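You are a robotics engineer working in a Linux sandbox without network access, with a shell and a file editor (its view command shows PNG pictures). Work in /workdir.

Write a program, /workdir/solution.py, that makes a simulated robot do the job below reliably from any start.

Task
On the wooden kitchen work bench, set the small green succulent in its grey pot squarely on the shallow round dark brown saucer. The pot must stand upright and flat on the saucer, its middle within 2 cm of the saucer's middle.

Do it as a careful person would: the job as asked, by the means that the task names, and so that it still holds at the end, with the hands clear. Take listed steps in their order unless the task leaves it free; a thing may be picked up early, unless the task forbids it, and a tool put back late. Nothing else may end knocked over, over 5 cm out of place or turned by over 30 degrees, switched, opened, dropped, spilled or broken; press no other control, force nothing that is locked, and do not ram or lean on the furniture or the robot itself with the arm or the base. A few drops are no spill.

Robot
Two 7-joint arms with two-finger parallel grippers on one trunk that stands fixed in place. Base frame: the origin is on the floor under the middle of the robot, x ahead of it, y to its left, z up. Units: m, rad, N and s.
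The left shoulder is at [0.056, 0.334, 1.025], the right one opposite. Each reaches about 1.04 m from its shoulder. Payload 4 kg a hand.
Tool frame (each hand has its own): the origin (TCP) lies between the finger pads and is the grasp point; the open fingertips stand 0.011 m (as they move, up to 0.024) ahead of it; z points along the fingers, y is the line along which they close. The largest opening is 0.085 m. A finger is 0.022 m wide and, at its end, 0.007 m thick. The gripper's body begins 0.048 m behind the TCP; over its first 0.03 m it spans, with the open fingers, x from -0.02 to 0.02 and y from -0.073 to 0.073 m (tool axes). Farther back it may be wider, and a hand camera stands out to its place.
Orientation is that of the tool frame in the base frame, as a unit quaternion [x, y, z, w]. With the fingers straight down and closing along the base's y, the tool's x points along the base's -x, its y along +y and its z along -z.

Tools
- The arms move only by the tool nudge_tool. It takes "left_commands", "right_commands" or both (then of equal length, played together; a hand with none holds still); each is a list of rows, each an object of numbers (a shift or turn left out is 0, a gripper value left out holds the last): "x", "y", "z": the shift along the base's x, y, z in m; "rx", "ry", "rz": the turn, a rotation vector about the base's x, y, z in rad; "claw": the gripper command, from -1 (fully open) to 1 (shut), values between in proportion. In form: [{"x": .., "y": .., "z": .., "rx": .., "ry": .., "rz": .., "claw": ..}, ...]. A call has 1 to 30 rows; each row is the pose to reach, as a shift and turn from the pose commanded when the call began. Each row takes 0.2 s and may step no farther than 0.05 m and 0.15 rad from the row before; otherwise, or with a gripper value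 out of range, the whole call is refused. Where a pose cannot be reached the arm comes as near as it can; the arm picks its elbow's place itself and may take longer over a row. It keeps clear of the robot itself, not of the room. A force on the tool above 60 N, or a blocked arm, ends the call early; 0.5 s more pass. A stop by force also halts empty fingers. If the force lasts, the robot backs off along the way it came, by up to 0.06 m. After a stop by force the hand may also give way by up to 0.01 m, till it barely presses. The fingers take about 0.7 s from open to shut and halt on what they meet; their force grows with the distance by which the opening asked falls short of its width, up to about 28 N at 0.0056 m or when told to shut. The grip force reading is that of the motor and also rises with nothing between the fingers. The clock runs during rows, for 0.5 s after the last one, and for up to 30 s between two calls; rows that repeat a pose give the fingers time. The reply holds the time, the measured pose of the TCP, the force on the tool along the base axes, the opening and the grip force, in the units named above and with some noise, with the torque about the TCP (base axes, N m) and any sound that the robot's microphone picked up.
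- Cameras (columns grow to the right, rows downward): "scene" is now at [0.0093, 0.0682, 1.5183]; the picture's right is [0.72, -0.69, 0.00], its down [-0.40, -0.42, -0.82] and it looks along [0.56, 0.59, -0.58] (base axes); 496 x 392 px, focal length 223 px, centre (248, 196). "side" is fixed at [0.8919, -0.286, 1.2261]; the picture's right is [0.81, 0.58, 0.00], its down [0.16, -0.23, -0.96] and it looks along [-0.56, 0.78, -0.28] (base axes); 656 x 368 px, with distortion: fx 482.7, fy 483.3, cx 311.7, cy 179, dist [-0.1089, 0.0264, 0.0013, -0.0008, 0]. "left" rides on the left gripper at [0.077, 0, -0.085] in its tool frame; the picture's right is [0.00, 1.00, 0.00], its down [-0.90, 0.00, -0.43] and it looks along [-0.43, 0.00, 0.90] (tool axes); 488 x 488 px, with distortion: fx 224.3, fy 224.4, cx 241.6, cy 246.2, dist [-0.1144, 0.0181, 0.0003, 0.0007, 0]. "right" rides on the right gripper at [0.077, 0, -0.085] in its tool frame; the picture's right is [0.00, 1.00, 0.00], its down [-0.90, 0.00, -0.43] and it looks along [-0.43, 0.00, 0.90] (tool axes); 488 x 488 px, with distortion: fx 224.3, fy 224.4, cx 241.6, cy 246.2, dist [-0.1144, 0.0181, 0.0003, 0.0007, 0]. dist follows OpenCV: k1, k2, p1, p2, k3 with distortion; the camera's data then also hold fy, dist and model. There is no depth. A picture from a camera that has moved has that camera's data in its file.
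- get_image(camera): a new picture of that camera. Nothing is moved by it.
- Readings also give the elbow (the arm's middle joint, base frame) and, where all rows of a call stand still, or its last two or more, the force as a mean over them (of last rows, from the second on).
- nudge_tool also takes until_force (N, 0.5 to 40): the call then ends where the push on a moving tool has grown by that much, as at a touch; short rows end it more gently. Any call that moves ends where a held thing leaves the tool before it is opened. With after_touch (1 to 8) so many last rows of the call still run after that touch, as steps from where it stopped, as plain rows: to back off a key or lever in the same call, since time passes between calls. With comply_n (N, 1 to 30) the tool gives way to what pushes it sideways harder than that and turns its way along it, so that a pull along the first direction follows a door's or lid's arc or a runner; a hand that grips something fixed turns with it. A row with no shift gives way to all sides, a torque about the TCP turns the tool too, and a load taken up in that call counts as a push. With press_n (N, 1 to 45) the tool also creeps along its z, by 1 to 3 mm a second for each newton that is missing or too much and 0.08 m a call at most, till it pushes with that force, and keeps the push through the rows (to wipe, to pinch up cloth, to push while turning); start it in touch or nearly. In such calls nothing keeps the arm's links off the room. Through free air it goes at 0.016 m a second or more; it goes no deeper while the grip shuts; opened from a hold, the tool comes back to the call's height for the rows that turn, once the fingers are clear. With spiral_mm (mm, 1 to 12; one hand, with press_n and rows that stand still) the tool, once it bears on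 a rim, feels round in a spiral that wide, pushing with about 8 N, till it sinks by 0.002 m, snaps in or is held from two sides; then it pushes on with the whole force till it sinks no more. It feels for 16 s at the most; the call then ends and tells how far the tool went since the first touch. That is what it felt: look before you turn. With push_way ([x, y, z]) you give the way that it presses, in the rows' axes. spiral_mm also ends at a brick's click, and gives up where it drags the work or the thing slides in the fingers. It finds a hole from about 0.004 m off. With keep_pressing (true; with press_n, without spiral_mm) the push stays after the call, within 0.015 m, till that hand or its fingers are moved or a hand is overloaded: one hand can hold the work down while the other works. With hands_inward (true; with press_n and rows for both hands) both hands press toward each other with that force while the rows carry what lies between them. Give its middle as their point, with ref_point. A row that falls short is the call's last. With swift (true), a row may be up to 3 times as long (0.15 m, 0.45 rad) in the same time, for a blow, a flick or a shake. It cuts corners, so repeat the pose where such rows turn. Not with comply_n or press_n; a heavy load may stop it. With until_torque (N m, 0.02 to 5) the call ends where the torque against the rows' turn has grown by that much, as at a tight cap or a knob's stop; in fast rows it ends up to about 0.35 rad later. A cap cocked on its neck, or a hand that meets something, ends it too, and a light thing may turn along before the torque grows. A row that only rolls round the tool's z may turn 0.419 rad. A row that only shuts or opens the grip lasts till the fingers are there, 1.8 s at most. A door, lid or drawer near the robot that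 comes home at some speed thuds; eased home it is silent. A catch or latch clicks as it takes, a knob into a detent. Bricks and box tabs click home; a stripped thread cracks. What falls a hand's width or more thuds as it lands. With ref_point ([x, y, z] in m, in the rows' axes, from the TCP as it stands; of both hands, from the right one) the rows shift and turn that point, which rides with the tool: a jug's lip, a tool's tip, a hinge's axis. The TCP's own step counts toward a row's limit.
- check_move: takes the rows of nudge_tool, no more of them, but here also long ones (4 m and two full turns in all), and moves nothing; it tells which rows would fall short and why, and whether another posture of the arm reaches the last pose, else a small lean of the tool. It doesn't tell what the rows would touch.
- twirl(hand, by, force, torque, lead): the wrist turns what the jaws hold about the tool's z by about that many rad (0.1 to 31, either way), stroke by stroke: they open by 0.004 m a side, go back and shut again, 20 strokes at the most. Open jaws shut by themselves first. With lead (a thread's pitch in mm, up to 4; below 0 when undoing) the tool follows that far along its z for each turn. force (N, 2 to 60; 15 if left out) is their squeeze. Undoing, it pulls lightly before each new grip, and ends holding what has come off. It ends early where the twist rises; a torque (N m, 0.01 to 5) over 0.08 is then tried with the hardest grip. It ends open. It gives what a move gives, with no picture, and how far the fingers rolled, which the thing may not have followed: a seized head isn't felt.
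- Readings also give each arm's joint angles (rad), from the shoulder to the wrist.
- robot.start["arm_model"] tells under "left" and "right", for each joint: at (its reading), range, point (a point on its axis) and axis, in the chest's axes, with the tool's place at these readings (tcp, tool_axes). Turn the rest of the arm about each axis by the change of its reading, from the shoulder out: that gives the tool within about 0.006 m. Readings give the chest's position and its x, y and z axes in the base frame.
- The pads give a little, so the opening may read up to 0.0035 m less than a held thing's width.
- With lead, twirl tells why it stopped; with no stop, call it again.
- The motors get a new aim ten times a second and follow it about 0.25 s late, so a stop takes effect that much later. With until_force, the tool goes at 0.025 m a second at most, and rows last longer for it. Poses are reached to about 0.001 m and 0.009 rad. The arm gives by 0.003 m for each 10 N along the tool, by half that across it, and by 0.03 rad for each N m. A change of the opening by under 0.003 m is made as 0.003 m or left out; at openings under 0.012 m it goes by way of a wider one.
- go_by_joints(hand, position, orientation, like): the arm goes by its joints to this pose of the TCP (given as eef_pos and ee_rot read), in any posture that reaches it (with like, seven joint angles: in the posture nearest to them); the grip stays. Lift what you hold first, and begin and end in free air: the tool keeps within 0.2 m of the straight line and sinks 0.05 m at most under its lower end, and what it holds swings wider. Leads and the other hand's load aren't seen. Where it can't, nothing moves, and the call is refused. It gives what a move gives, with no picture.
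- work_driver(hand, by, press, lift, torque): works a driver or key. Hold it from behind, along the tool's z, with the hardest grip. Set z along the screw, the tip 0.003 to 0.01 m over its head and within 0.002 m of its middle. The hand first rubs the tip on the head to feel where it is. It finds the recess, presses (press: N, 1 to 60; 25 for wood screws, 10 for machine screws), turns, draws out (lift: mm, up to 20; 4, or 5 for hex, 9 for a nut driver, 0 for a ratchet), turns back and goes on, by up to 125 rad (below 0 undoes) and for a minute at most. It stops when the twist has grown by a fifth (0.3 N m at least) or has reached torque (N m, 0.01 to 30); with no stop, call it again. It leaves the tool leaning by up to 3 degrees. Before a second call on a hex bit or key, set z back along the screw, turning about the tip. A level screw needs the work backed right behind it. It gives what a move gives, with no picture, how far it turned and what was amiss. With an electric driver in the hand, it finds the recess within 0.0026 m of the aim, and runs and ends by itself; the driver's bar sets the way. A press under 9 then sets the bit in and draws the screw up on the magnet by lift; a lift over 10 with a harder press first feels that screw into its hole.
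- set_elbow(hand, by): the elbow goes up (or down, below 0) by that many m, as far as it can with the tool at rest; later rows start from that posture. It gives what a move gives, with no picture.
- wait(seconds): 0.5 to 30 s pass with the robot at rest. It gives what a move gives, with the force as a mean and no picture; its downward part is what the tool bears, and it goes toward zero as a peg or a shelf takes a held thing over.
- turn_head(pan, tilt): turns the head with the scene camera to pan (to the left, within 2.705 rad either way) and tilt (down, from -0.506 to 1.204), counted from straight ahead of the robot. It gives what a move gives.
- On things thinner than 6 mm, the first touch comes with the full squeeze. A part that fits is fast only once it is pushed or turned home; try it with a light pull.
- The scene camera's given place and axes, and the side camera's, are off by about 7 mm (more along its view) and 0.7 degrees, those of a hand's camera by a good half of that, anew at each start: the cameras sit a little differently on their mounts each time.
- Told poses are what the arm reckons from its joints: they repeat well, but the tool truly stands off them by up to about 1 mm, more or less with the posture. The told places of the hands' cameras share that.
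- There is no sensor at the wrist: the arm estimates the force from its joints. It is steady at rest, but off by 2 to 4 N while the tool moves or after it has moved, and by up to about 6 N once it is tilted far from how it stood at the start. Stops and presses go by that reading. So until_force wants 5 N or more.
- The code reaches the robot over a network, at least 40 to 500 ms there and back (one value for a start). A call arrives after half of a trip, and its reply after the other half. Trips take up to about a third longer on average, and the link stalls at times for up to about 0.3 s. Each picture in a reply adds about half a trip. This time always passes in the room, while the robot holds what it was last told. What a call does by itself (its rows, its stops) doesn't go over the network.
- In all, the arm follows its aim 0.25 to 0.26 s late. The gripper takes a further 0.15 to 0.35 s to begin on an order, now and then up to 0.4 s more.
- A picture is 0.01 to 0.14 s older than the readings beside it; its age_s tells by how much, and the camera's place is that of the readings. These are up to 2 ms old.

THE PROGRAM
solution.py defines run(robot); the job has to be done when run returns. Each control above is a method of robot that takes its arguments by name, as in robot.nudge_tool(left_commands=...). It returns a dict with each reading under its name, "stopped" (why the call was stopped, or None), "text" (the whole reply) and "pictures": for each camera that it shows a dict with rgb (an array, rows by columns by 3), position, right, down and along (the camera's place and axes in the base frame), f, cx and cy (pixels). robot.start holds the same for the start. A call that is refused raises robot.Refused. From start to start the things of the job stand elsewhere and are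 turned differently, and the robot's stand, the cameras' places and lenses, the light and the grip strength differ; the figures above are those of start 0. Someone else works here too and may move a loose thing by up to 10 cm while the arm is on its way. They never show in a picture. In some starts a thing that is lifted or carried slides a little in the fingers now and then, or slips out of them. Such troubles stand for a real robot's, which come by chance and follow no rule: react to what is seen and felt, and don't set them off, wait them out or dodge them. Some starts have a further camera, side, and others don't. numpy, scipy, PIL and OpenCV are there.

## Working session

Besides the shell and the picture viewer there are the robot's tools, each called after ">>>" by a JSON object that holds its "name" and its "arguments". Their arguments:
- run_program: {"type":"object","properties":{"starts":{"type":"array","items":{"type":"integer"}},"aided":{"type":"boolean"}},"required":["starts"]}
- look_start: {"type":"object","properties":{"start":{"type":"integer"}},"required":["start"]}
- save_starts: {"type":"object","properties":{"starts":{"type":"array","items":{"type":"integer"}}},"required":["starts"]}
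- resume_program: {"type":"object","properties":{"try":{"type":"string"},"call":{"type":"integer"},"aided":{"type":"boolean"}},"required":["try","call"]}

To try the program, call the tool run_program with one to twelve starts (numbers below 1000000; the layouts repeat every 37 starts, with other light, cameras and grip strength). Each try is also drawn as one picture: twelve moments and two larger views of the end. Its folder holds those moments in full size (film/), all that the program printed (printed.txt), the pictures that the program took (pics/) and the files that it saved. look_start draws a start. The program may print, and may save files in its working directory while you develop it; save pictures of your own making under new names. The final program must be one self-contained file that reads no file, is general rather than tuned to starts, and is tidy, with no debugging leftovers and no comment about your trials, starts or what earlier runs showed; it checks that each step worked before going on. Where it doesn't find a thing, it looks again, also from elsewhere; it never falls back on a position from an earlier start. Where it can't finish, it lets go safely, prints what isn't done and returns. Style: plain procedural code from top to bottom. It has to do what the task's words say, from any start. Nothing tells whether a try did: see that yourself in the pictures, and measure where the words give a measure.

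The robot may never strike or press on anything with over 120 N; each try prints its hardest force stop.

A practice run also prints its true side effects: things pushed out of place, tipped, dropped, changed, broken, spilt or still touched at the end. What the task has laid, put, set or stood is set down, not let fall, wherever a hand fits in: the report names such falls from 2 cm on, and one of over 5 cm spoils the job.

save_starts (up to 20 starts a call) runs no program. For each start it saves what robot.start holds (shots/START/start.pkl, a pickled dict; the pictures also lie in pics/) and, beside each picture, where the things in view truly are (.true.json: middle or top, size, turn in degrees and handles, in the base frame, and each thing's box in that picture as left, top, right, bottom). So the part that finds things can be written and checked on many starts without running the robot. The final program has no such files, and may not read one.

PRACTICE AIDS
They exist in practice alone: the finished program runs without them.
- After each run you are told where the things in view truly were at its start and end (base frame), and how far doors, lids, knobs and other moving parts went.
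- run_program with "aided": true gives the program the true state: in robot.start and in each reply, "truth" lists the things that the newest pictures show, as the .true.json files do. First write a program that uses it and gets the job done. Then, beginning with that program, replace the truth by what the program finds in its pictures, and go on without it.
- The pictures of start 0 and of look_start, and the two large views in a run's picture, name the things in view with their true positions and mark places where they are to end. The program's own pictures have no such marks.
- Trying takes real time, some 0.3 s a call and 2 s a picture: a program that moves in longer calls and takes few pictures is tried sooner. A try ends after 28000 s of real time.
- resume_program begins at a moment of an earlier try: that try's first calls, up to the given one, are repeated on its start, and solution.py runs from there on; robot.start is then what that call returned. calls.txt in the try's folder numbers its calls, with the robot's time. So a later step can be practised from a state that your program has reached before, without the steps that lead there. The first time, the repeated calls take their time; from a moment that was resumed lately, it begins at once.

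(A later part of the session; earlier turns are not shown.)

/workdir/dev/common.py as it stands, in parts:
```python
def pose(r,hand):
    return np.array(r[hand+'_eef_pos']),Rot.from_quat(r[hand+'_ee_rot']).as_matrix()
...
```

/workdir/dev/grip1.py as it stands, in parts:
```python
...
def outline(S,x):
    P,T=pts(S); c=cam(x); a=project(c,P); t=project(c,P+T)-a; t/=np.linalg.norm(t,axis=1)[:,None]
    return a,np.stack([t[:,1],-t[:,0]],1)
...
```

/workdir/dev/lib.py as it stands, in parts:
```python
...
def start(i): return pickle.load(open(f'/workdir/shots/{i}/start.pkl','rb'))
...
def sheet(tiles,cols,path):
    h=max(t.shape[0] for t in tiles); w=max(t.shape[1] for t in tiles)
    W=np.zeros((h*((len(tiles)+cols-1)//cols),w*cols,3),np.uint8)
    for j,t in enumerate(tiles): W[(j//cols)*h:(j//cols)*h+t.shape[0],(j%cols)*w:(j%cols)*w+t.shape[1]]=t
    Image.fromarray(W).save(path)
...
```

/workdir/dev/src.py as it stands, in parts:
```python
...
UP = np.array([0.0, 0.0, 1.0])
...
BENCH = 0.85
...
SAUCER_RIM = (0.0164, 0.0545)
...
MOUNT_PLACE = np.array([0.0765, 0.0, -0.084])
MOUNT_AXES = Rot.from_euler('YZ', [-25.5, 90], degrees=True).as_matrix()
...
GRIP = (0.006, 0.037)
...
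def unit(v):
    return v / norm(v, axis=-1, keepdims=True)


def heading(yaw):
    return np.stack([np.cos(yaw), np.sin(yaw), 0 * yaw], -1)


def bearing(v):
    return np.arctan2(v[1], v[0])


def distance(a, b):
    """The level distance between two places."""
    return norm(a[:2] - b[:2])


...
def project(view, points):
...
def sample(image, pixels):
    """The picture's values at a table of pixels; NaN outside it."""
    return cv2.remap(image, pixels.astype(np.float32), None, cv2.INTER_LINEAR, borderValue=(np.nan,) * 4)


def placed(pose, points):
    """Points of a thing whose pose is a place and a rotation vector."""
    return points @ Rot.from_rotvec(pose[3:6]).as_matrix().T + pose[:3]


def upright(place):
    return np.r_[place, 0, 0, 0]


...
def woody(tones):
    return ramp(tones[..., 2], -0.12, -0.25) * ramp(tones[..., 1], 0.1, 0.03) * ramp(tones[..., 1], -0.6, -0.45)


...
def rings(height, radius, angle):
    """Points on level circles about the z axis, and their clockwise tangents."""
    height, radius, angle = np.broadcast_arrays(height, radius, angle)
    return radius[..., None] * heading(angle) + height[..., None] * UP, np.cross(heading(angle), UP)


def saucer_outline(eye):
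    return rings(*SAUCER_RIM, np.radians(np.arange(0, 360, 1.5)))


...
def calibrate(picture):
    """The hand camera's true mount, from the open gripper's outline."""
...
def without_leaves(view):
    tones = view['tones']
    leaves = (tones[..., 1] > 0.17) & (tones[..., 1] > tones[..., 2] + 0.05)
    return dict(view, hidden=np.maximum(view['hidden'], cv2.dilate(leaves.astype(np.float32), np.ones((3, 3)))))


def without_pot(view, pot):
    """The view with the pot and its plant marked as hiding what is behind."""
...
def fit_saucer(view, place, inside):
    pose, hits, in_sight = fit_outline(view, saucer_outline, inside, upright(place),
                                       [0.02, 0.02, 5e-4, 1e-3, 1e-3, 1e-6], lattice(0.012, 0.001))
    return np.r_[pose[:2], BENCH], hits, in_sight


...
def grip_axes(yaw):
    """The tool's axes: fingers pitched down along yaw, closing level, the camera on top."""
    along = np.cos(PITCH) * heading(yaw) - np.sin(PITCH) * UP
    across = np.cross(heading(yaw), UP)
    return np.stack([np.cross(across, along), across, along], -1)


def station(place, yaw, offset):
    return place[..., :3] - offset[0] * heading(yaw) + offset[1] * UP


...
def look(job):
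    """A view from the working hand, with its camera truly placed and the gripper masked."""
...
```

View /tmp/a.png

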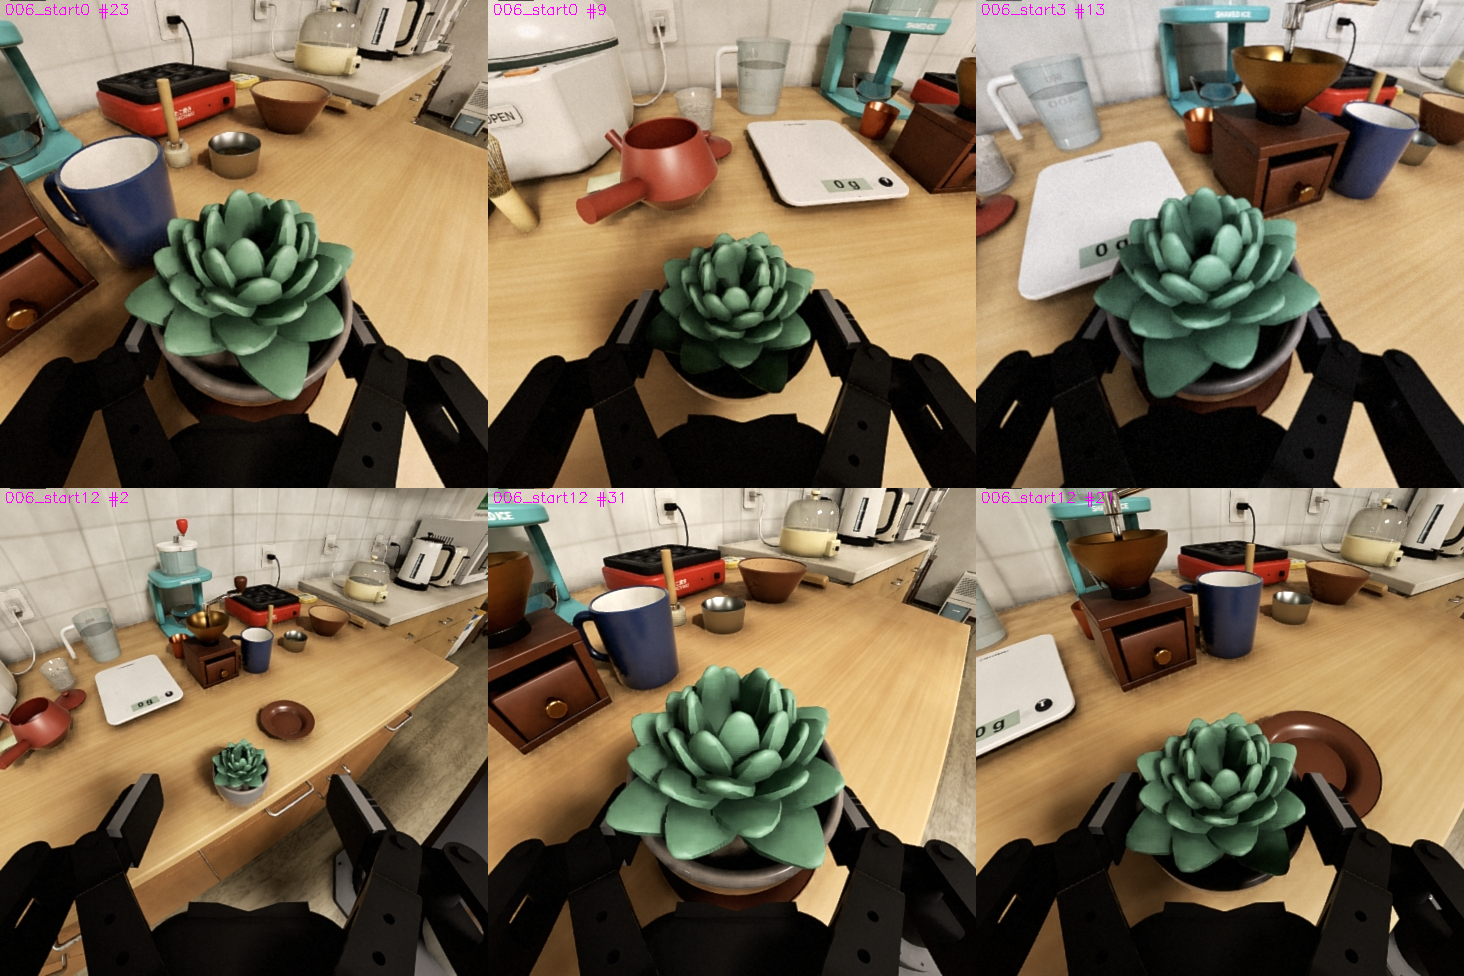

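```bash
cd /workdir && grep -E "fit_outline \('(pot|sau)|calibrate" runs/006_start12/trace.txt | cut -c1-120 | sed -n 1,48p; cat > dev/u.py <<'E'
import sys,time; sys.path.insert(0,'/workdir/dev')
from lib import start,truth,sheet,pickle,glob
import src
from src import *
np.set_printoptions(precision=2,suppress=True,linewidth=200)
def load(run): return pickle.load(open(f'/workdir/runs/{run}/log.pkl','rb'))
class Fake:
    def __init__(s,p): s.p=p
    def get_image(s,camera): return {'pictures':{camera:s.p}}
def best_mount(L,hand='left',n=4):
    return max([calibrate(e['pic']) for e in L if e['cam']==hand and not e['shut']][:n],key=lambda m:m['hits'])
def view_of(e,m):
    j={'hand':e['cam'],'robot':Fake(e['pic']),'gap':0,'mounts':{e['cam']:m}}; v=look(j); j['yaw']=bearing(j['axes'][:,2]); return v,j
def tp(e,k='pot'):
    p=e[k] or e['last'+k]; return np.r_[p['centre'][:2],p['foot_top_z'][0] if k=='pot' else .85]
def overlay(v,outline,pose,size=480,whole=False):
    pts,_=outline(Rot.from_rotvec(-pose[3:6]).apply(v['place']-pose[:3])); pix=project(v,placed(pose,pts))
    c=pix.mean(0); h=int(max(np.ptp(pix,axis=0))/2*1.3+8); x0,y0=int(c[0]-h),int(c[1]-h)
    if whole: x0=y0=0; h=244
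    k=size/(2*h); M=np.array([[k,0,-x0*k],[0,k,-y0*k]])
    im=cv2.warpAffine(np.clip(v['colour']+v['hidden'][...,None]*[0,0,50],0,255).astype(np.uint8),M,(size,size),flags=cv2.INTER_CUBIC)
    for u in pix: cv2.circle(im,tuple(np.round((u-[x0,y0])*k).astype(int)),1,(0,255,255),-1)
    return im
E
cat > /tmp/c.py <<'E'
import sys; sys.path.insert(0,'/workdir/dev')
from u import *
L=load('006_start12'); m=best_mount(L); print(1e3*m['place'],np.degrees(Rot.from_matrix(m['axes']@MOUNT_AXES.T).as_rotvec()),m['hits'],L[1]['pic']['f'],L[1]['pic']['dist'])
T=[]
for i in (1,2):
    v,j=view_of(L[i],m); T.append(overlay(v,saucer_outline,upright(tp(L[i],'dish'))))
for i in (2,3,16,18):
    v,j=view_of(L[i],m); T.append(overlay(without_leaves(v),pot_outline,upright(tp(L[i]))))
sheet(T,3,'/tmp/a.png')
E
python3 /tmp/c.py
```

```text
  23.0   calibrate ('[71.6, -2.0, -78.1]', 122)
  23.0   fit_outline ('sau', 'red', 'err [2.3, 2.2, 0.4]', '', 159, 240)
  26.3   calibrate ('[71.6, -2.0, -78.1]', 137)
  26.3   fit_outline ('pot', 'any', 'err [-2.7, 4.2, -0.0]', '[0.0, 0.0]', 40, 85)
  28.9   fit_outline ('pot', 'any', 'err [-3.8, 7.2, -0.0]', '[0.0, 0.0]', 35, 91)
  76.9   fit_outline ('pot', 'any', 'err [-2.3, 3.7, -0.1]', '[0.0, 0.0]', 46, 89)
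  80.3   fit_outline ('pot', 'any', 'err [1.7, 0.5, 0.2]', '[0.0, 0.0]', 64, 79)
  82.8   fit_outline ('pot', 'any', 'err [2.2, 0.1, 0.8]', '[0.0, 0.0]', 79, 87)
  88.0   fit_outline ('pot', 'any', 'err [2.3, 0.5, 0.1]', '[-0.0, 0.0]', 47, 67)
  91.3   fit_outline ('pot', 'any', 'err [1.4, 0.6, 0.3]', '[0.0, 0.0]', 65, 76)
  93.9   fit_outline ('pot', 'any', 'err [1.7, 0.4, 0.5]', '[0.0, -0.0]', 69, 81)
  97.5   fit_outline ('pot', 'any', 'err [1.3, 0.7, 0.8]', '[0.0, -0.0]', 72, 83)
 100.7   fit_outline ('pot', 'any', 'err [0.5, 0.6, 1.0]', '[-0.0, -0.0]', 70, 86)
 107.4   fit_outline ('pot', 'any', 'err [0.2, 0.7, 1.7]', '[-0.0, -0.1]', 21, 39)
 110.3   fit_outline ('sau', 'red', 'err [1.0, 1.4, 0.2]', '', 103, 103)
 130.6   fit_outline ('pot', 'any', 'err [1.9, -0.1, 0.1]', '[-0.0, -0.0]', 50, 66)
 134.0   fit_outline ('pot', 'any', 'err [1.6, 0.3, 0.4]', '[0.0, 0.0]', 73, 76)
 136.6   fit_outline ('pot', 'any', 'err [1.5, -0.2, 0.6]', '[0.0, 0.0]', 75, 81)
 140.0   fit_outline ('pot', 'any', 'err [1.1, 0.5, 0.9]', '[0.0, -0.0]', 72, 85)
 143.1   fit_outline ('pot', 'any', 'err [0.5, 0.7, 1.1]', '[-0.0, -0.0]', 77, 91)
 149.8   fit_outline ('pot', 'any', 'err [-0.2, 0.7, 1.6]', '[0.0, -0.0]', 16, 39)
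 152.8   fit_outline ('sau', 'red', 'err [1.1, 1.1, 0.3]', '', 79, 79)
 155.4   fit_outline ('sau', 'red', 'err [1.1, 1.1, 0.0]', '', 0, 0)
 158.5   fit_outline ('sau', 'red', 'err [1.1, 1.1, 0.0]', '', 0, 0)
 161.5   fit_outline ('sau', 'red', 'err [1.1, 1.1, 0.0]', '', 0, 0)
 161.5   fit_outline ('sau', 'dark', 'err [-6.0, 2.0, 0.0]', '', 1, 10)
 182.4   fit_outline ('pot', 'any', 'err [0.7, 0.1, -0.0]', '[0.0, 0.0]', 46, 61)
 182.4   fit_outline ('sau', 'red', 'err [3.3, 2.3, 0.5]', '', 138, 240)
 182.4   fit_outline ('sau', 'red', 'err [3.3, 2.3, 0.5]', '', 138, 240)
 184.9   fit_outline ('pot', 'any', 'err [0.6, -0.2, -0.0]', '[-0.0, 0.0]', 55, 65)
 184.9   fit_outline ('sau', 'red', 'err [2.8, 1.2, 0.2]', '', 167, 227)
 187.9   fit_outline ('pot', 'any', 'err [1.6, -0.2, 0.1]', '[-0.0, -0.0]', 57, 72)
 191.3   fit_outline ('pot', 'any', 'err [1.4, -0.2, 0.4]', '[0.0, 0.0]', 81, 86)
 193.9   fit_outline ('pot', 'any', 'err [1.3, 0.0, 0.7]', '[0.0, 0.0]', 78, 89)
 197.3   fit_outline ('pot', 'any', 'err [0.6, 0.4, 0.9]', '[0.0, 0.0]', 75, 94)
 200.5   fit_outline ('pot', 'any', 'err [0.4, 0.6, 1.0]', '[0.0, -0.0]', 74, 94)
 207.1   fit_outline ('pot', 'any', 'err [-0.3, 0.2, 0.8]', '[-0.0, -0.0]', 22, 41)
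 210.1   fit_outline ('sau', 'red', 'err [1.1, 1.1, 0.2]', '', 77, 77)
 212.7   fit_outline ('sau', 'red', 'err [1.1, 1.1, 0.0]', '', 0, 0)
 215.7   fit_outline ('sau', 'red', 'err [1.1, 1.1, 0.0]', '', 0, 0)
 218.8   fit_outline ('sau', 'red', 'err [1.1, 1.1, 0.0]', '', 0, 0)
 218.8   fit_outline ('sau', 'dark', 'err [1.1, 1.1, 0.0]', '', 0, 0)
 239.7   fit_outline ('pot', 'any', 'err [1.3, -0.2, 0.0]', '[-0.0, 0.0]', 53, 68)
 239.7   fit_outline ('sau', 'red', 'err [3.4, 2.2, 0.5]', '', 148, 240)
 239.7   fit_outline ('sau', 'red', 'err [3.4, 2.2, 0.5]', '', 148, 240)
 242.3   fit_outline ('pot', 'any', 'err [1.3, -0.2, 0.0]', '[-0.0, 0.0]', 52, 61)
 242.3   fit_outline ('sau', 'red', 'err [3.8, 2.0, 0.3]', '', 156, 229)
 245.3   fit_outline ('pot', 'any', 'err [2.6, -0.2, 0.1]', '[-0.0, 0.0]', 62, 74)
[ 71.64  -2.02 -78.02] [-0.06  0.48 -0.29] 139 224.3 [-0.11  0.02  0.    0.    0.  ]
```

View /tmp/a.png

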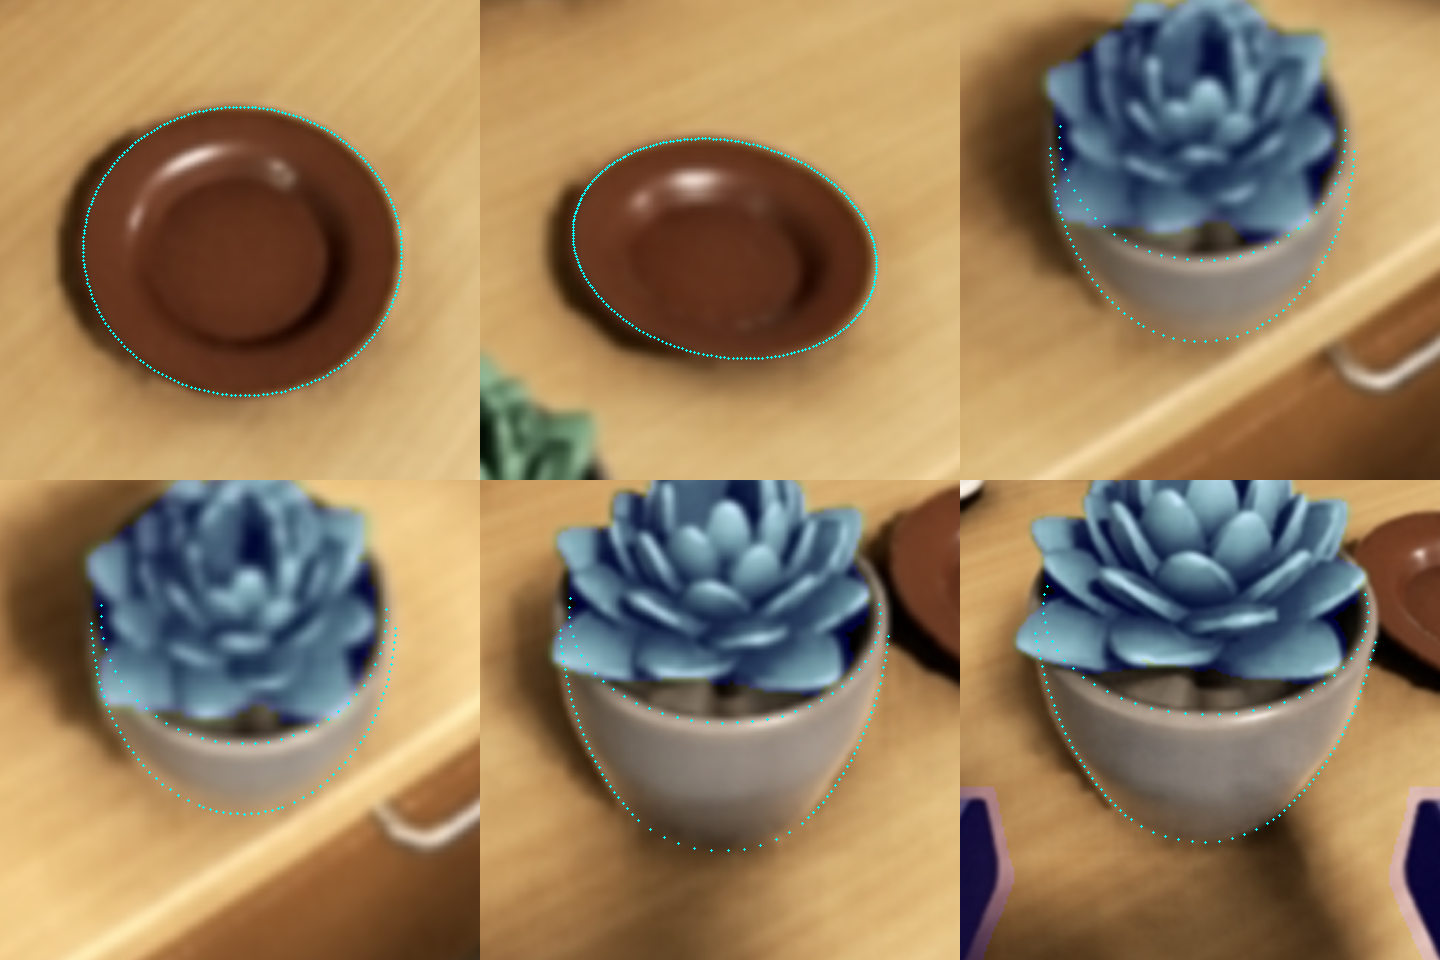

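```bash
cd /workdir && cat > /tmp/c.py <<'E'
import sys; sys.path.insert(0,'/workdir/dev')
from u import *
T=[]
def red(v):
    c=v['colour']; w=(woody(v['tones'])>0.9)&(c[...,0]>120)&(v['hidden']<.5); r=c[...,0][w]/c[...,1][w]
    return np.median(r),np.percentile(r,[10,90])
for run,ids in (('006_start12',(1,2,20,31)),('006_start0',(1,23,48)),('006_start3',(1,13,47)),('006_start13',(1,13))):
    L=load(run); m=best_mount(L)
    for i in ids:
        v,j=view_of(L[i],m); k,pc=red(v); D=tp(L[i],'dish')
        ring=sample(v['colour'],project(v,D+0.08*heading(np.linspace(0,6.28,40)))[None])[0]; ok=ring[:,0]>120
        print(run,i,k,pc,np.nanmedian(ring[ok,0]/ring[ok,1]))
        s=v['colour'][...,0]-k*v['colour'][...,1]
        v2=dict(v,colour=np.dstack([100+3*s]*3),hidden=0*v['hidden'])
        im=overlay(v2,lambda e:rings(*SAUCER_RIM,np.radians(np.arange(0,360,15.))),upright(D),360); T.append(im)
sheet(T,4,'/tmp/a.png')
E
python3 /tmp/c.py
```

```text
006_start12 1 1.221964 [1.12 1.34] 1.2195684
006_start12 2 1.2566242 [1.15 1.39] 1.228188
006_start12 20 1.2517784 [1.17 1.35] 1.1893299
006_start12 31 1.2349635 [1.12 1.37] 0.75704557
006_start0 1 1.1984977 [1.12 1.32] 1.2109532
006_start0 23 1.2126986 [1.12 1.34] 0.81976885
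006_start0 48 1.21352 [1.13 1.4 ] 1.2221594
006_start3 1 1.1812568 [1.12 1.28] 1.1798015
006_start3 13 1.1977335 [1.16 1.26] 0.7461526
006_start3 47 1.1885496 [1.15 1.27] 1.2047738
006_start13 1 1.1712804 [1.12 1.28] 1.2357566
006_start13 13 1.1780453 [1.15 1.25] 1.1993451
```

View /tmp/a.png

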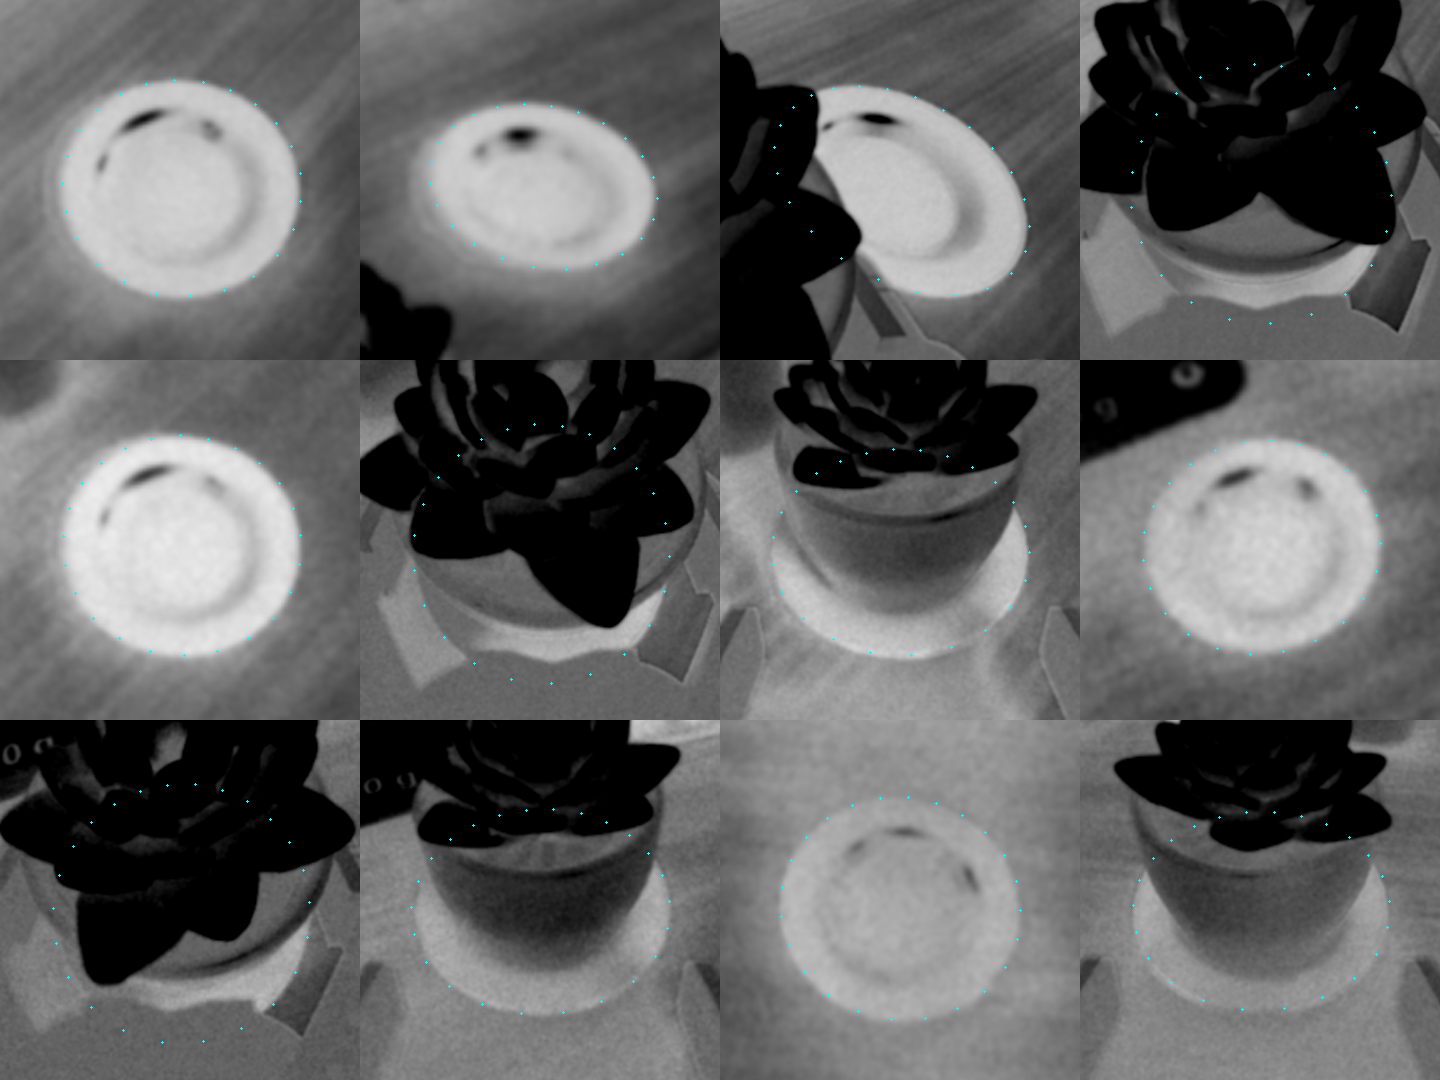

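```bash
cd /workdir && cat > dev/data.py <<'E'
from u import *
import os
def entries(pats=('005_start*','006_start*')):
    for pat in pats:
        for f in sorted(glob.glob(f'/workdir/runs/{pat}/log.pkl')):
            run=f.split('/')[-2]; L=pickle.load(open(f,'rb'))
            for e in L:
                if 'stack' not in e:
                    e['shut']=e['r']['left_finger_gap']<0.0845; e['stack']=[e['tag']]; e['lastpot']=e['lastdish']=None
            M={h:best_mount(L,h) for h in {e['cam'] for e in L}-{'scene'}}
            for i,e in enumerate(L):
                if e['cam']!='scene': yield (run,i,e)+view_of(e,M[e['cam']])
def frame(j): u=heading(j['yaw']); return np.stack([u,np.cross(UP,u),UP])
E
cat > /tmp/c.py <<'E'
import sys; sys.path.insert(0,'/workdir/dev')
from data import *
old=src.edge_strength
def variant(f):
    def es(view,pixels,normals,inside):
        step=sample(view['colour'],pixels+.75*normals)-sample(view['colour'],pixels-.75*normals)
        ch=lambda w:(sample(view['tones'],pixels+w*normals)-sample(view['tones'],pixels-w*normals))[...,1]
        return np.where(sample(view['hidden'],pixels)<.5,f(norm(step,axis=-1),ch,step),np.nan)
    return es
V={'old':old,'chroma':variant(lambda s,c,d:np.maximum(0,300*c(.75))),'min':variant(lambda s,c,d:np.clip(300*c(.75),0,s)),
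 'geo':variant(lambda s,c,d:np.sqrt(np.maximum(0,300*c(.75))*s)),'min1':variant(lambda s,c,d:np.clip(400*(c(1)-.03),0,s)),'gate':variant(lambda s,c,d:s*np.clip((c(1)-.04)/.08,0,1)),
 'gate2':variant(lambda s,c,d:np.minimum(s,40)**.5*s**.5*np.clip((c(1)-.03)/.1,0,1))}
D=[]; rng=np.random.default_rng(0)
for run,i,e,v,j in entries():
    if not e['dish'] or not e['pot']: continue
    v=without_pot(v,upright(tp(e))); T=tp(e,'dish'); n=fit_saucer(v,T,'red')[2]
    if n>=60: D.append((run,i,v,j,T,T+np.r_[rng.uniform(-.008,.008,2),0]))
print(len(D))
for name,f in V.items():
    src.edge_strength=f; R={}
    for run,i,v,j,T,G in D:
        p,h,n=fit_saucer(v,G,'red'); R.setdefault(run,[]).append(np.r_[1e3*(frame(j)@(p-T))[:2],h/max(n,1)])
    A=np.concatenate(list(R.values())); C=np.concatenate([np.array(r)-np.median(r,0) for r in R.values()])
    print(f'{name:7s} mean',A.mean(0),'sd',A.std(0),'within',C.std(0)[:2],'max',abs(A[:,:2]).max(0),'min frac',np.percentile(A[:,2],[0,5,50]))
E
python3 /tmp/c.py
```

```text
136
old     mean [0.82 1.82 0.79] sd [1.37 4.43 0.15] within [1.23 4.31] max [ 5.65 23.19] min frac [0.29 0.53 0.81]
chroma  mean [0.32 1.53 0.86] sd [1.04 2.31 0.1 ] within [0.76 1.91] max [ 3.68 22.55] min frac [0.63 0.68 0.85]
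min     mean [0.4  1.71 0.84] sd [1.16 2.62 0.11] within [1.02 2.43] max [ 5.4  22.55] min frac [0.46 0.63 0.84]
geo     mean [0.51 1.71 0.85] sd [1.23 3.1  0.11] within [1.03 2.96] max [ 5.76 22.87] min frac [0.49 0.63 0.85]
min1    mean [0.31 1.53 0.84] sd [1.02 2.3  0.11] within [0.86 1.99] max [ 3.62 22.56] min frac [0.52 0.66 0.84]
gate    mean [0.58 1.52 0.82] sd [1.23 3.16 0.13] within [1.03 2.99] max [ 5.63 22.84] min frac [0.3  0.57 0.83]
gate2   mean [0.54 1.59 0.82] sd [1.26 3.11 0.13] within [1.06 2.95] max [ 5.84 22.75] min frac [0.35 0.57 0.84]
```

```bash
cd /workdir && cat >> /tmp/c.py <<'E'
src.edge_strength=V['chroma']; T_=[]
for run,i,v,j,T,G in D:
    p,h,n=fit_saucer(v,G,'red'); e=1e3*(frame(j)@(p-T))[:2]
    if norm(e)>3.2: print(run,i,e,h,n); T_.append(overlay(v,saucer_outline,upright(p),360))
sheet(T_[:12],4,'/tmp/a.png')
E
sed -i 's/^for name,f in V.items():/for name,f in []:/' /tmp/c.py; python3 /tmp/c.py
```

```text
136
005_start18 1 [-0.36  3.18] 100 121
006_start0 2 [ 3.68 22.55] 71 71
006_start0 10 [-0.86  5.81] 101 137
006_start0 18 [-3.36  3.76] 133 160
006_start0 25 [-0.37  4.51] 159 236
006_start0 26 [-1.    3.69] 164 240
006_start0 27 [-1.51  3.75] 164 240
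006_start0 28 [-1.43  3.02] 168 240
006_start0 30 [-3.14  3.23] 135 148
006_start0 31 [-0.88  3.14] 141 185
006_start0 37 [-0.07  4.23] 167 240
006_start0 38 [-1.39  4.  ] 164 240
006_start0 39 [-1.57  3.73] 173 240
006_start0 40 [-1.96  2.62] 181 240
006_start0 42 [-3.39  3.78] 138 152
006_start0 43 [-0.02  3.27] 121 191
006_start12 2 [-1.35  4.74] 167 240
006_start12 3 [-1.11  5.22] 165 240
006_start12 11 [-0.44  4.59] 155 240
006_start12 45 [0.92 3.23] 182 234
006_start12 58 [-1.04  3.51] 119 151
```

View /tmp/a.png

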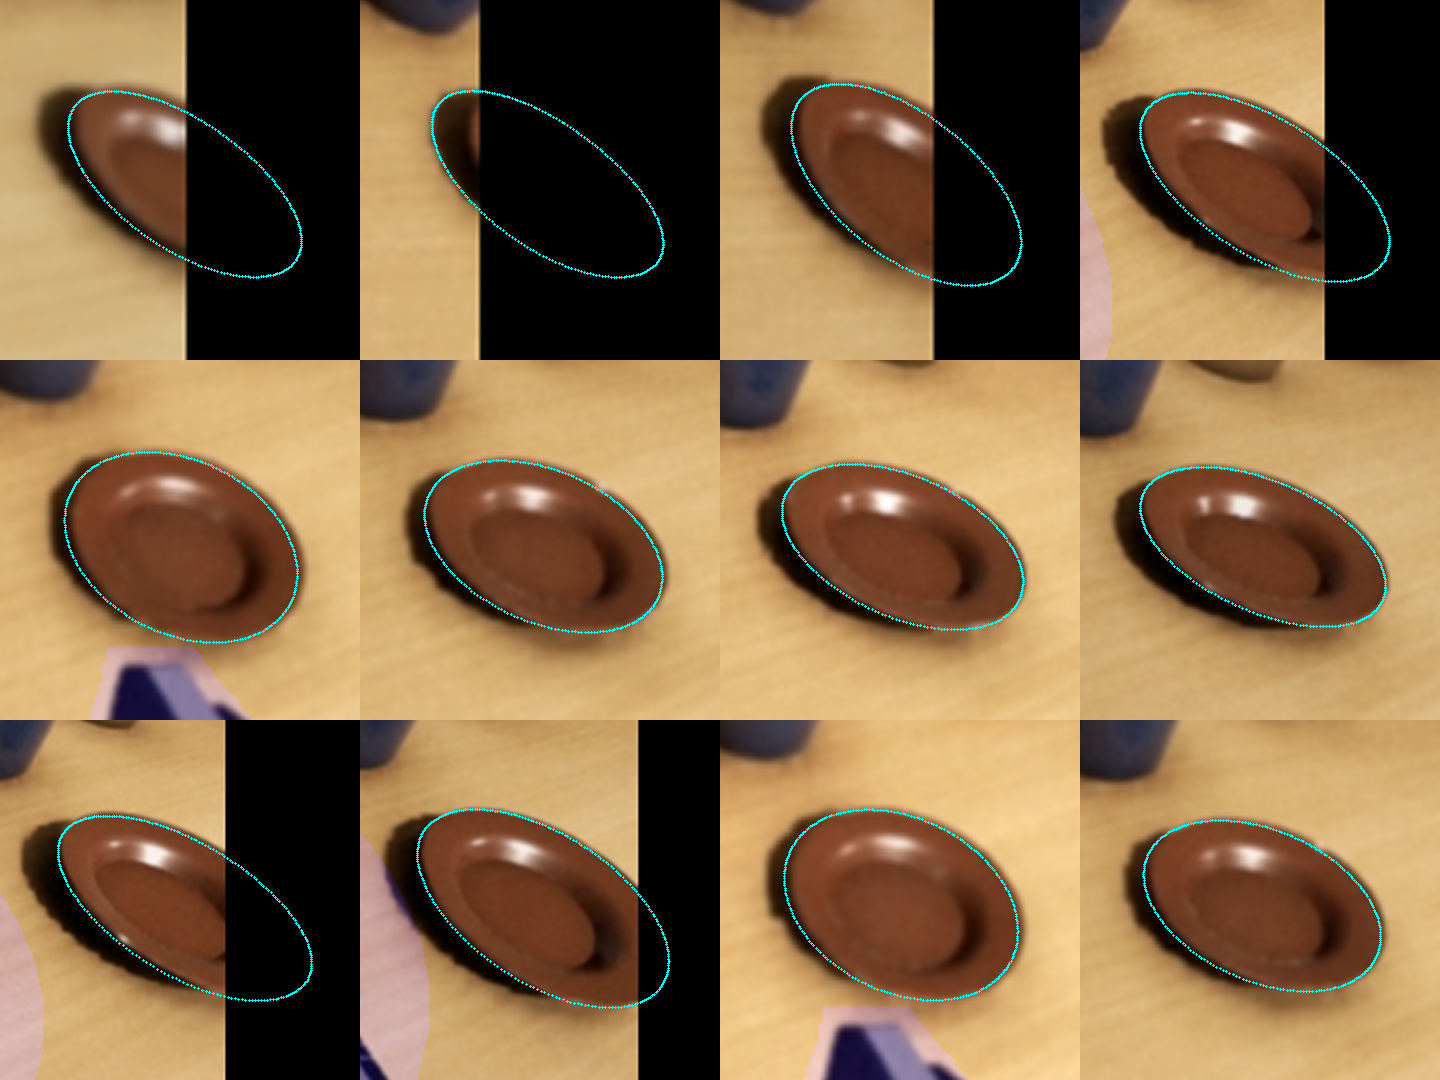

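```bash
cd /workdir && cat > /tmp/c.py <<'E'
import sys; sys.path.insert(0,'/workdir/dev')
from data import *
old=src.edge_strength
def variant(f):
    def es(view,pixels,normals,inside):
        a,b=sample(view['tones'],pixels+.75*normals),sample(view['tones'],pixels-.75*normals)
        return np.where(sample(view['hidden'],pixels)<.5,f(np.maximum(0,(a-b)[...,1]),np.exp((a+b)[...,0]/2)/70),np.nan)
    return es
V={'old':old,'c300':variant(lambda c,b:300*c),'c180':variant(lambda c,b:180*c),'c.5':variant(lambda c,b:200*c*b**.5),'c1':variant(lambda c,b:200*c*b),'c2':variant(lambda c,b:200*c*b*b)}
D=[]; rng=np.random.default_rng(0); S={}
for run,i,e,v,j in entries():
    if not e['dish'] or not e['pot']: continue
    v=without_pot(v,upright(tp(e))); T=tp(e,'dish'); n=fit_saucer(v,T,'red')[2]
    if n>=60 and distance(v['place'],T)<0.2: D.append((run,i,v,j,T,T+np.r_[rng.uniform(-.008,.008,2),0]))
print(len(D))
for name,f in V.items():
    src.edge_strength=f; R={}
    for run,i,v,j,T,G in D:
        p,h,n=fit_saucer(v,G,'red'); R.setdefault(run,[]).append(np.r_[1e3*(frame(j)@(p-T))[:2],h/max(n,1)])
    A=np.concatenate(list(R.values())); C=np.concatenate([np.array(r)-np.median(r,0) for r in R.values()])
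    print(f'{name:7s} mean',A.mean(0),'sd',A.std(0),'within',C.std(0)[:2],'max',abs(A[:,:2]).max(0),'min frac',np.percentile(A[:,2],[0,5,50]))
for run,i,v,j,T,G in D:
    p,t=saucer_outline(0); u=project(v,p+T); n=unit(project(v,p*[1.01,1.01,1]+T)-u)
    s=V['c300'](v,u[:,None]+np.arange(-2,2.1,.5)[:,None]*n[:,None],n[:,None],'red').max(1); S.setdefault(run,[]).append(np.nanpercentile(s,[10,50]))
for r in S: print(r,np.median(S[r],0),np.min(S[r],0))
E
python3 /tmp/c.py
cat > /tmp/d.py <<'E'
import sys; sys.path.insert(0,'/workdir/dev')
from u import *
# visible rim beside the held pot for the mounts of the 20 starts
for back in (0,.005,.01,.015,.02,.03):
    out=[]
    for i in range(0,20,2):
        p=dict(start(i)['pictures']['left']); m=calibrate(p); A=grip_axes(0.); foot=np.array([-back,0,BENCH+.027]); tcp=station(foot,0.,GRIP)
        B=A@MOUNT_AXES; p.update(position=tcp+A@MOUNT_PLACE,right=B[:,0],down=B[:,1],along=B[:,2])
        v,j=view_of(dict(cam='left',pic=p),m)
        hgt=np.array([0.0, 0.02, 0.04, 0.064])[:,None]; rad=np.array([0.035,0.040,0.042,0.042])[:,None]
        v1=without_pot(v,upright(foot)); pts=saucer_outline(0)[0]+[0,0,BENCH]; u=project(v1,pts); n=unit(project(v1,saucer_outline(0)[0]*[1.01,1.01,1]+[0,0,BENCH])-u)
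        out.append(int((sample(v1['hidden'],u[:,None]+np.arange(-2,2.1)[:,None]*n[:,None])<.5).all(1).sum()))
    print(back,out)
E
python3 /tmp/d.py
```

```text
59
old     mean [0.86 1.04 0.85] sd [1.06 1.79 0.16] within [0.8  1.31] max [5.65 9.6 ] min frac [0.29 0.57 0.92]
c300    mean [0.54 0.96 0.91] sd [0.68 1.   0.09] within [0.27 0.49] max [1.85 3.22] min frac [0.63 0.77 0.93]
c180    mean [0.53 0.96 0.91] sd [0.68 1.   0.09] within [0.27 0.49] max [1.85 3.22] min frac [0.63 0.77 0.93]
c.5     mean [0.48 0.92 0.9 ] sd [0.66 0.98 0.09] within [0.26 0.44] max [1.76 3.08] min frac [0.62 0.75 0.93]
c1      mean [0.43 0.88 0.9 ] sd [0.64 0.98 0.1 ] within [0.28 0.39] max [1.67 2.92] min frac [0.6  0.74 0.93]
c2      mean [0.34 0.72 0.87] sd [0.63 0.96 0.13] within [0.34 0.36] max [1.6  2.18] min frac [0.42 0.64 0.9 ]
005_start0 [32.97 51.7 ] [30.46 50.69]
005_start1 [26.84 44.78] [22.32 39.4 ]
005_start13 [31.22 57.83] [18.68 48.29]
005_start18 [21.09 35.36] [14.83 27.11]
005_start3 [30.35 45.99] [24.92 36.13]
005_start9 [19.42 39.62] [14.7  32.71]
006_start0 [24.45 56.11] [21.87 44.44]
006_start12 [46.38 64.76] [15.81 43.36]
006_start13 [25.23 45.34] [18.39 34.51]
006_start3 [35.46 48.19] [21.53 42.77]
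0 [7, 12, 35, 24, 24, 7, 4, 7, 10, 11]
0.005 [0, 6, 32, 16, 18, 1, 0, 1, 4, 4]
0.01 [0, 0, 26, 8, 9, 0, 0, 0, 1, 0]
0.015 [0, 0, 17, 0, 6, 0, 0, 0, 0, 0]
0.02 [0, 0, 0, 0, 0, 0, 0, 0, 0, 0]
0.03 [0, 0, 0, 0, 0, 0, 0, 0, 0, 0]
```

```bash
cd /workdir && cat > /tmp/d.py <<'E'
import sys; sys.path.insert(0,'/workdir/dev')
from u import *
Vs=[]
for i in range(20):
    p=dict(start(i)['pictures']['left']); m=calibrate(p); A=grip_axes(0.); foot=np.array([0,0,BENCH+.027]); tcp=station(foot,0.,GRIP)
    B=A@MOUNT_AXES; p.update(position=tcp+A@MOUNT_PLACE,right=B[:,0],down=B[:,1],along=B[:,2])
    v,j=view_of(dict(cam='left',pic=p),m); Vs.append(without_pot(v,upright(foot)))
ys=np.arange(0,-.161,-.01); print('       '+' '.join(f'{1e3*y:7.0f}' for y in ys))
for x in (.16,.14,.12,.1,.08,.06,.04,.02,.01,0,-.005,-.01,-.015,-.02,-.03,-.04,-.06):
    line=f'{1e3*x:5.0f}  '
    for y in ys:
        out=[]
        for v1 in Vs:
            S=[x,y,BENCH]; u=project(v1,saucer_outline(0)[0]+S); n=unit(project(v1,saucer_outline(0)[0]*[1.01,1.01,1]+S)-u)
            out.append(int((sample(v1['hidden'],u[:,None]+np.arange(-2,2.1)[:,None]*n[:,None])<.5).all(1).sum()))
        line+=f'{min(out):3d}/{int(np.median(out)):3d} '
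    print(line)
E
python3 /tmp/d.py
```

```text
             0     -10     -20     -30     -40     -50     -60     -70     -80     -90    -100    -110    -120    -130    -140    -150    -160
  160    0/  0   0/  0   0/  0   0/  0   0/  0   0/ 26   0/ 57   0/ 74  45/ 91  67/105  84/119 100/132 115/144 129/156 142/170 155/186 171/207 
  140    0/  0   0/  0   0/  0   0/  0   0/  0   0/  0   0/ 28   0/ 54  31/ 75  58/ 93  78/109  95/123 110/137 124/150 139/164 153/178 167/194 
  120    0/  0   0/  0   0/  0   0/  0   0/  0   0/  0   0/  0   0/ 35   1/ 64  48/ 86  72/103  91/119 107/133 122/146 136/159 150/173 163/188 
  100    0/  0   0/  0   0/  0   0/  0   0/  0   0/  0   0/  0   0/  1   0/ 57  41/ 82  70/101  90/117 107/131 121/145 135/158 150/171 163/185 
   80    0/  0   0/  0   0/  0   0/  0   0/  0   0/  0   0/  0   0/  0   0/ 55  42/ 81  72/100  92/116 108/130 123/144 138/157 152/170 164/184 
   60    0/  0   0/  0   0/  0   0/  0   0/  0   0/  0   0/  0   0/ 28   4/ 65  58/ 86  82/102 100/118 116/133 129/146 143/159 155/171 139/185 
   40    0/  0   0/  0   0/  0   0/  0   0/  0   0/  0   0/ 23  19/ 42  41/ 57  57/ 69  70/ 80  81/ 92  93/104 105/117 120/137 102/157 114/150 
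   20    0/  0   0/  0   0/  0   0/  4   0/ 11   0/ 22  16/ 32  28/ 42  35/ 49  46/ 57  58/ 70  70/ 83  83/ 96  67/108  60/ 96  59/ 87  66/ 99 
   10    0/  3   0/  7   0/ 16   0/ 14   0/ 12  13/ 18  23/ 34  32/ 43  40/ 51  48/ 60  55/ 67  67/ 79  63/ 92  56/ 95  55/ 74  55/ 72  60/ 89 
    0    4/ 16   6/ 18   0/  7   0/  0   0/  0   1/ 11  11/ 20  23/ 33  40/ 50  48/ 60  58/ 70  64/ 76  54/ 88  52/ 70  52/ 67  53/ 70  58/101 
   -5   13/ 23   6/ 18   0/  2   0/  0   0/  0   1/  9  10/ 18  19/ 28  31/ 45  48/ 59  57/ 69  60/ 75  51/ 75  50/ 67  50/ 65  51/ 68  57/ 97 
  -10   17/ 24   0/ 14   0/  2   0/  0   0/  0   0/  8   9/ 17  17/ 26  25/ 36  48/ 59  57/ 68  56/ 75  49/ 67  48/ 64  49/ 64  50/ 71  59/ 92 
  -15    9/ 24   0/ 11   0/  2   0/  0   0/  0   0/  6   8/ 15  16/ 24  25/ 34  42/ 56  58/ 68  55/ 75  47/ 64  47/ 62  48/ 64  50/ 80  62/ 87 
  -20   10/ 24   1/ 12   0/  2   0/  0   0/  0   0/  4   6/ 14  15/ 22  23/ 31  38/ 51  57/ 68  54/ 74  46/ 62  46/ 62  48/ 64  51/ 85  76/ 81 
  -30   10/ 17   5/ 11   0/  4   0/  1   0/  0   0/  0   2/  8  10/ 17  19/ 26  27/ 42  53/ 65  52/ 68  44/ 59  45/ 61  47/ 71  55/ 74  65/ 70 
  -40   11/ 17   6/ 12   0/  4   0/  1   0/  0   0/  0   0/  0   0/ 10  13/ 19  22/ 32  44/ 62  53/ 66  44/ 60  46/ 65  52/ 65  56/ 62  52/ 59 
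  -60   16/ 19   7/ 16   0/  2   0/  0   0/  0   0/  0   0/  0   0/  0   0/  1   1/  8   0/ 14   0/ 24  29/ 39  33/ 38  31/ 37  28/ 36  26/ 34 
```

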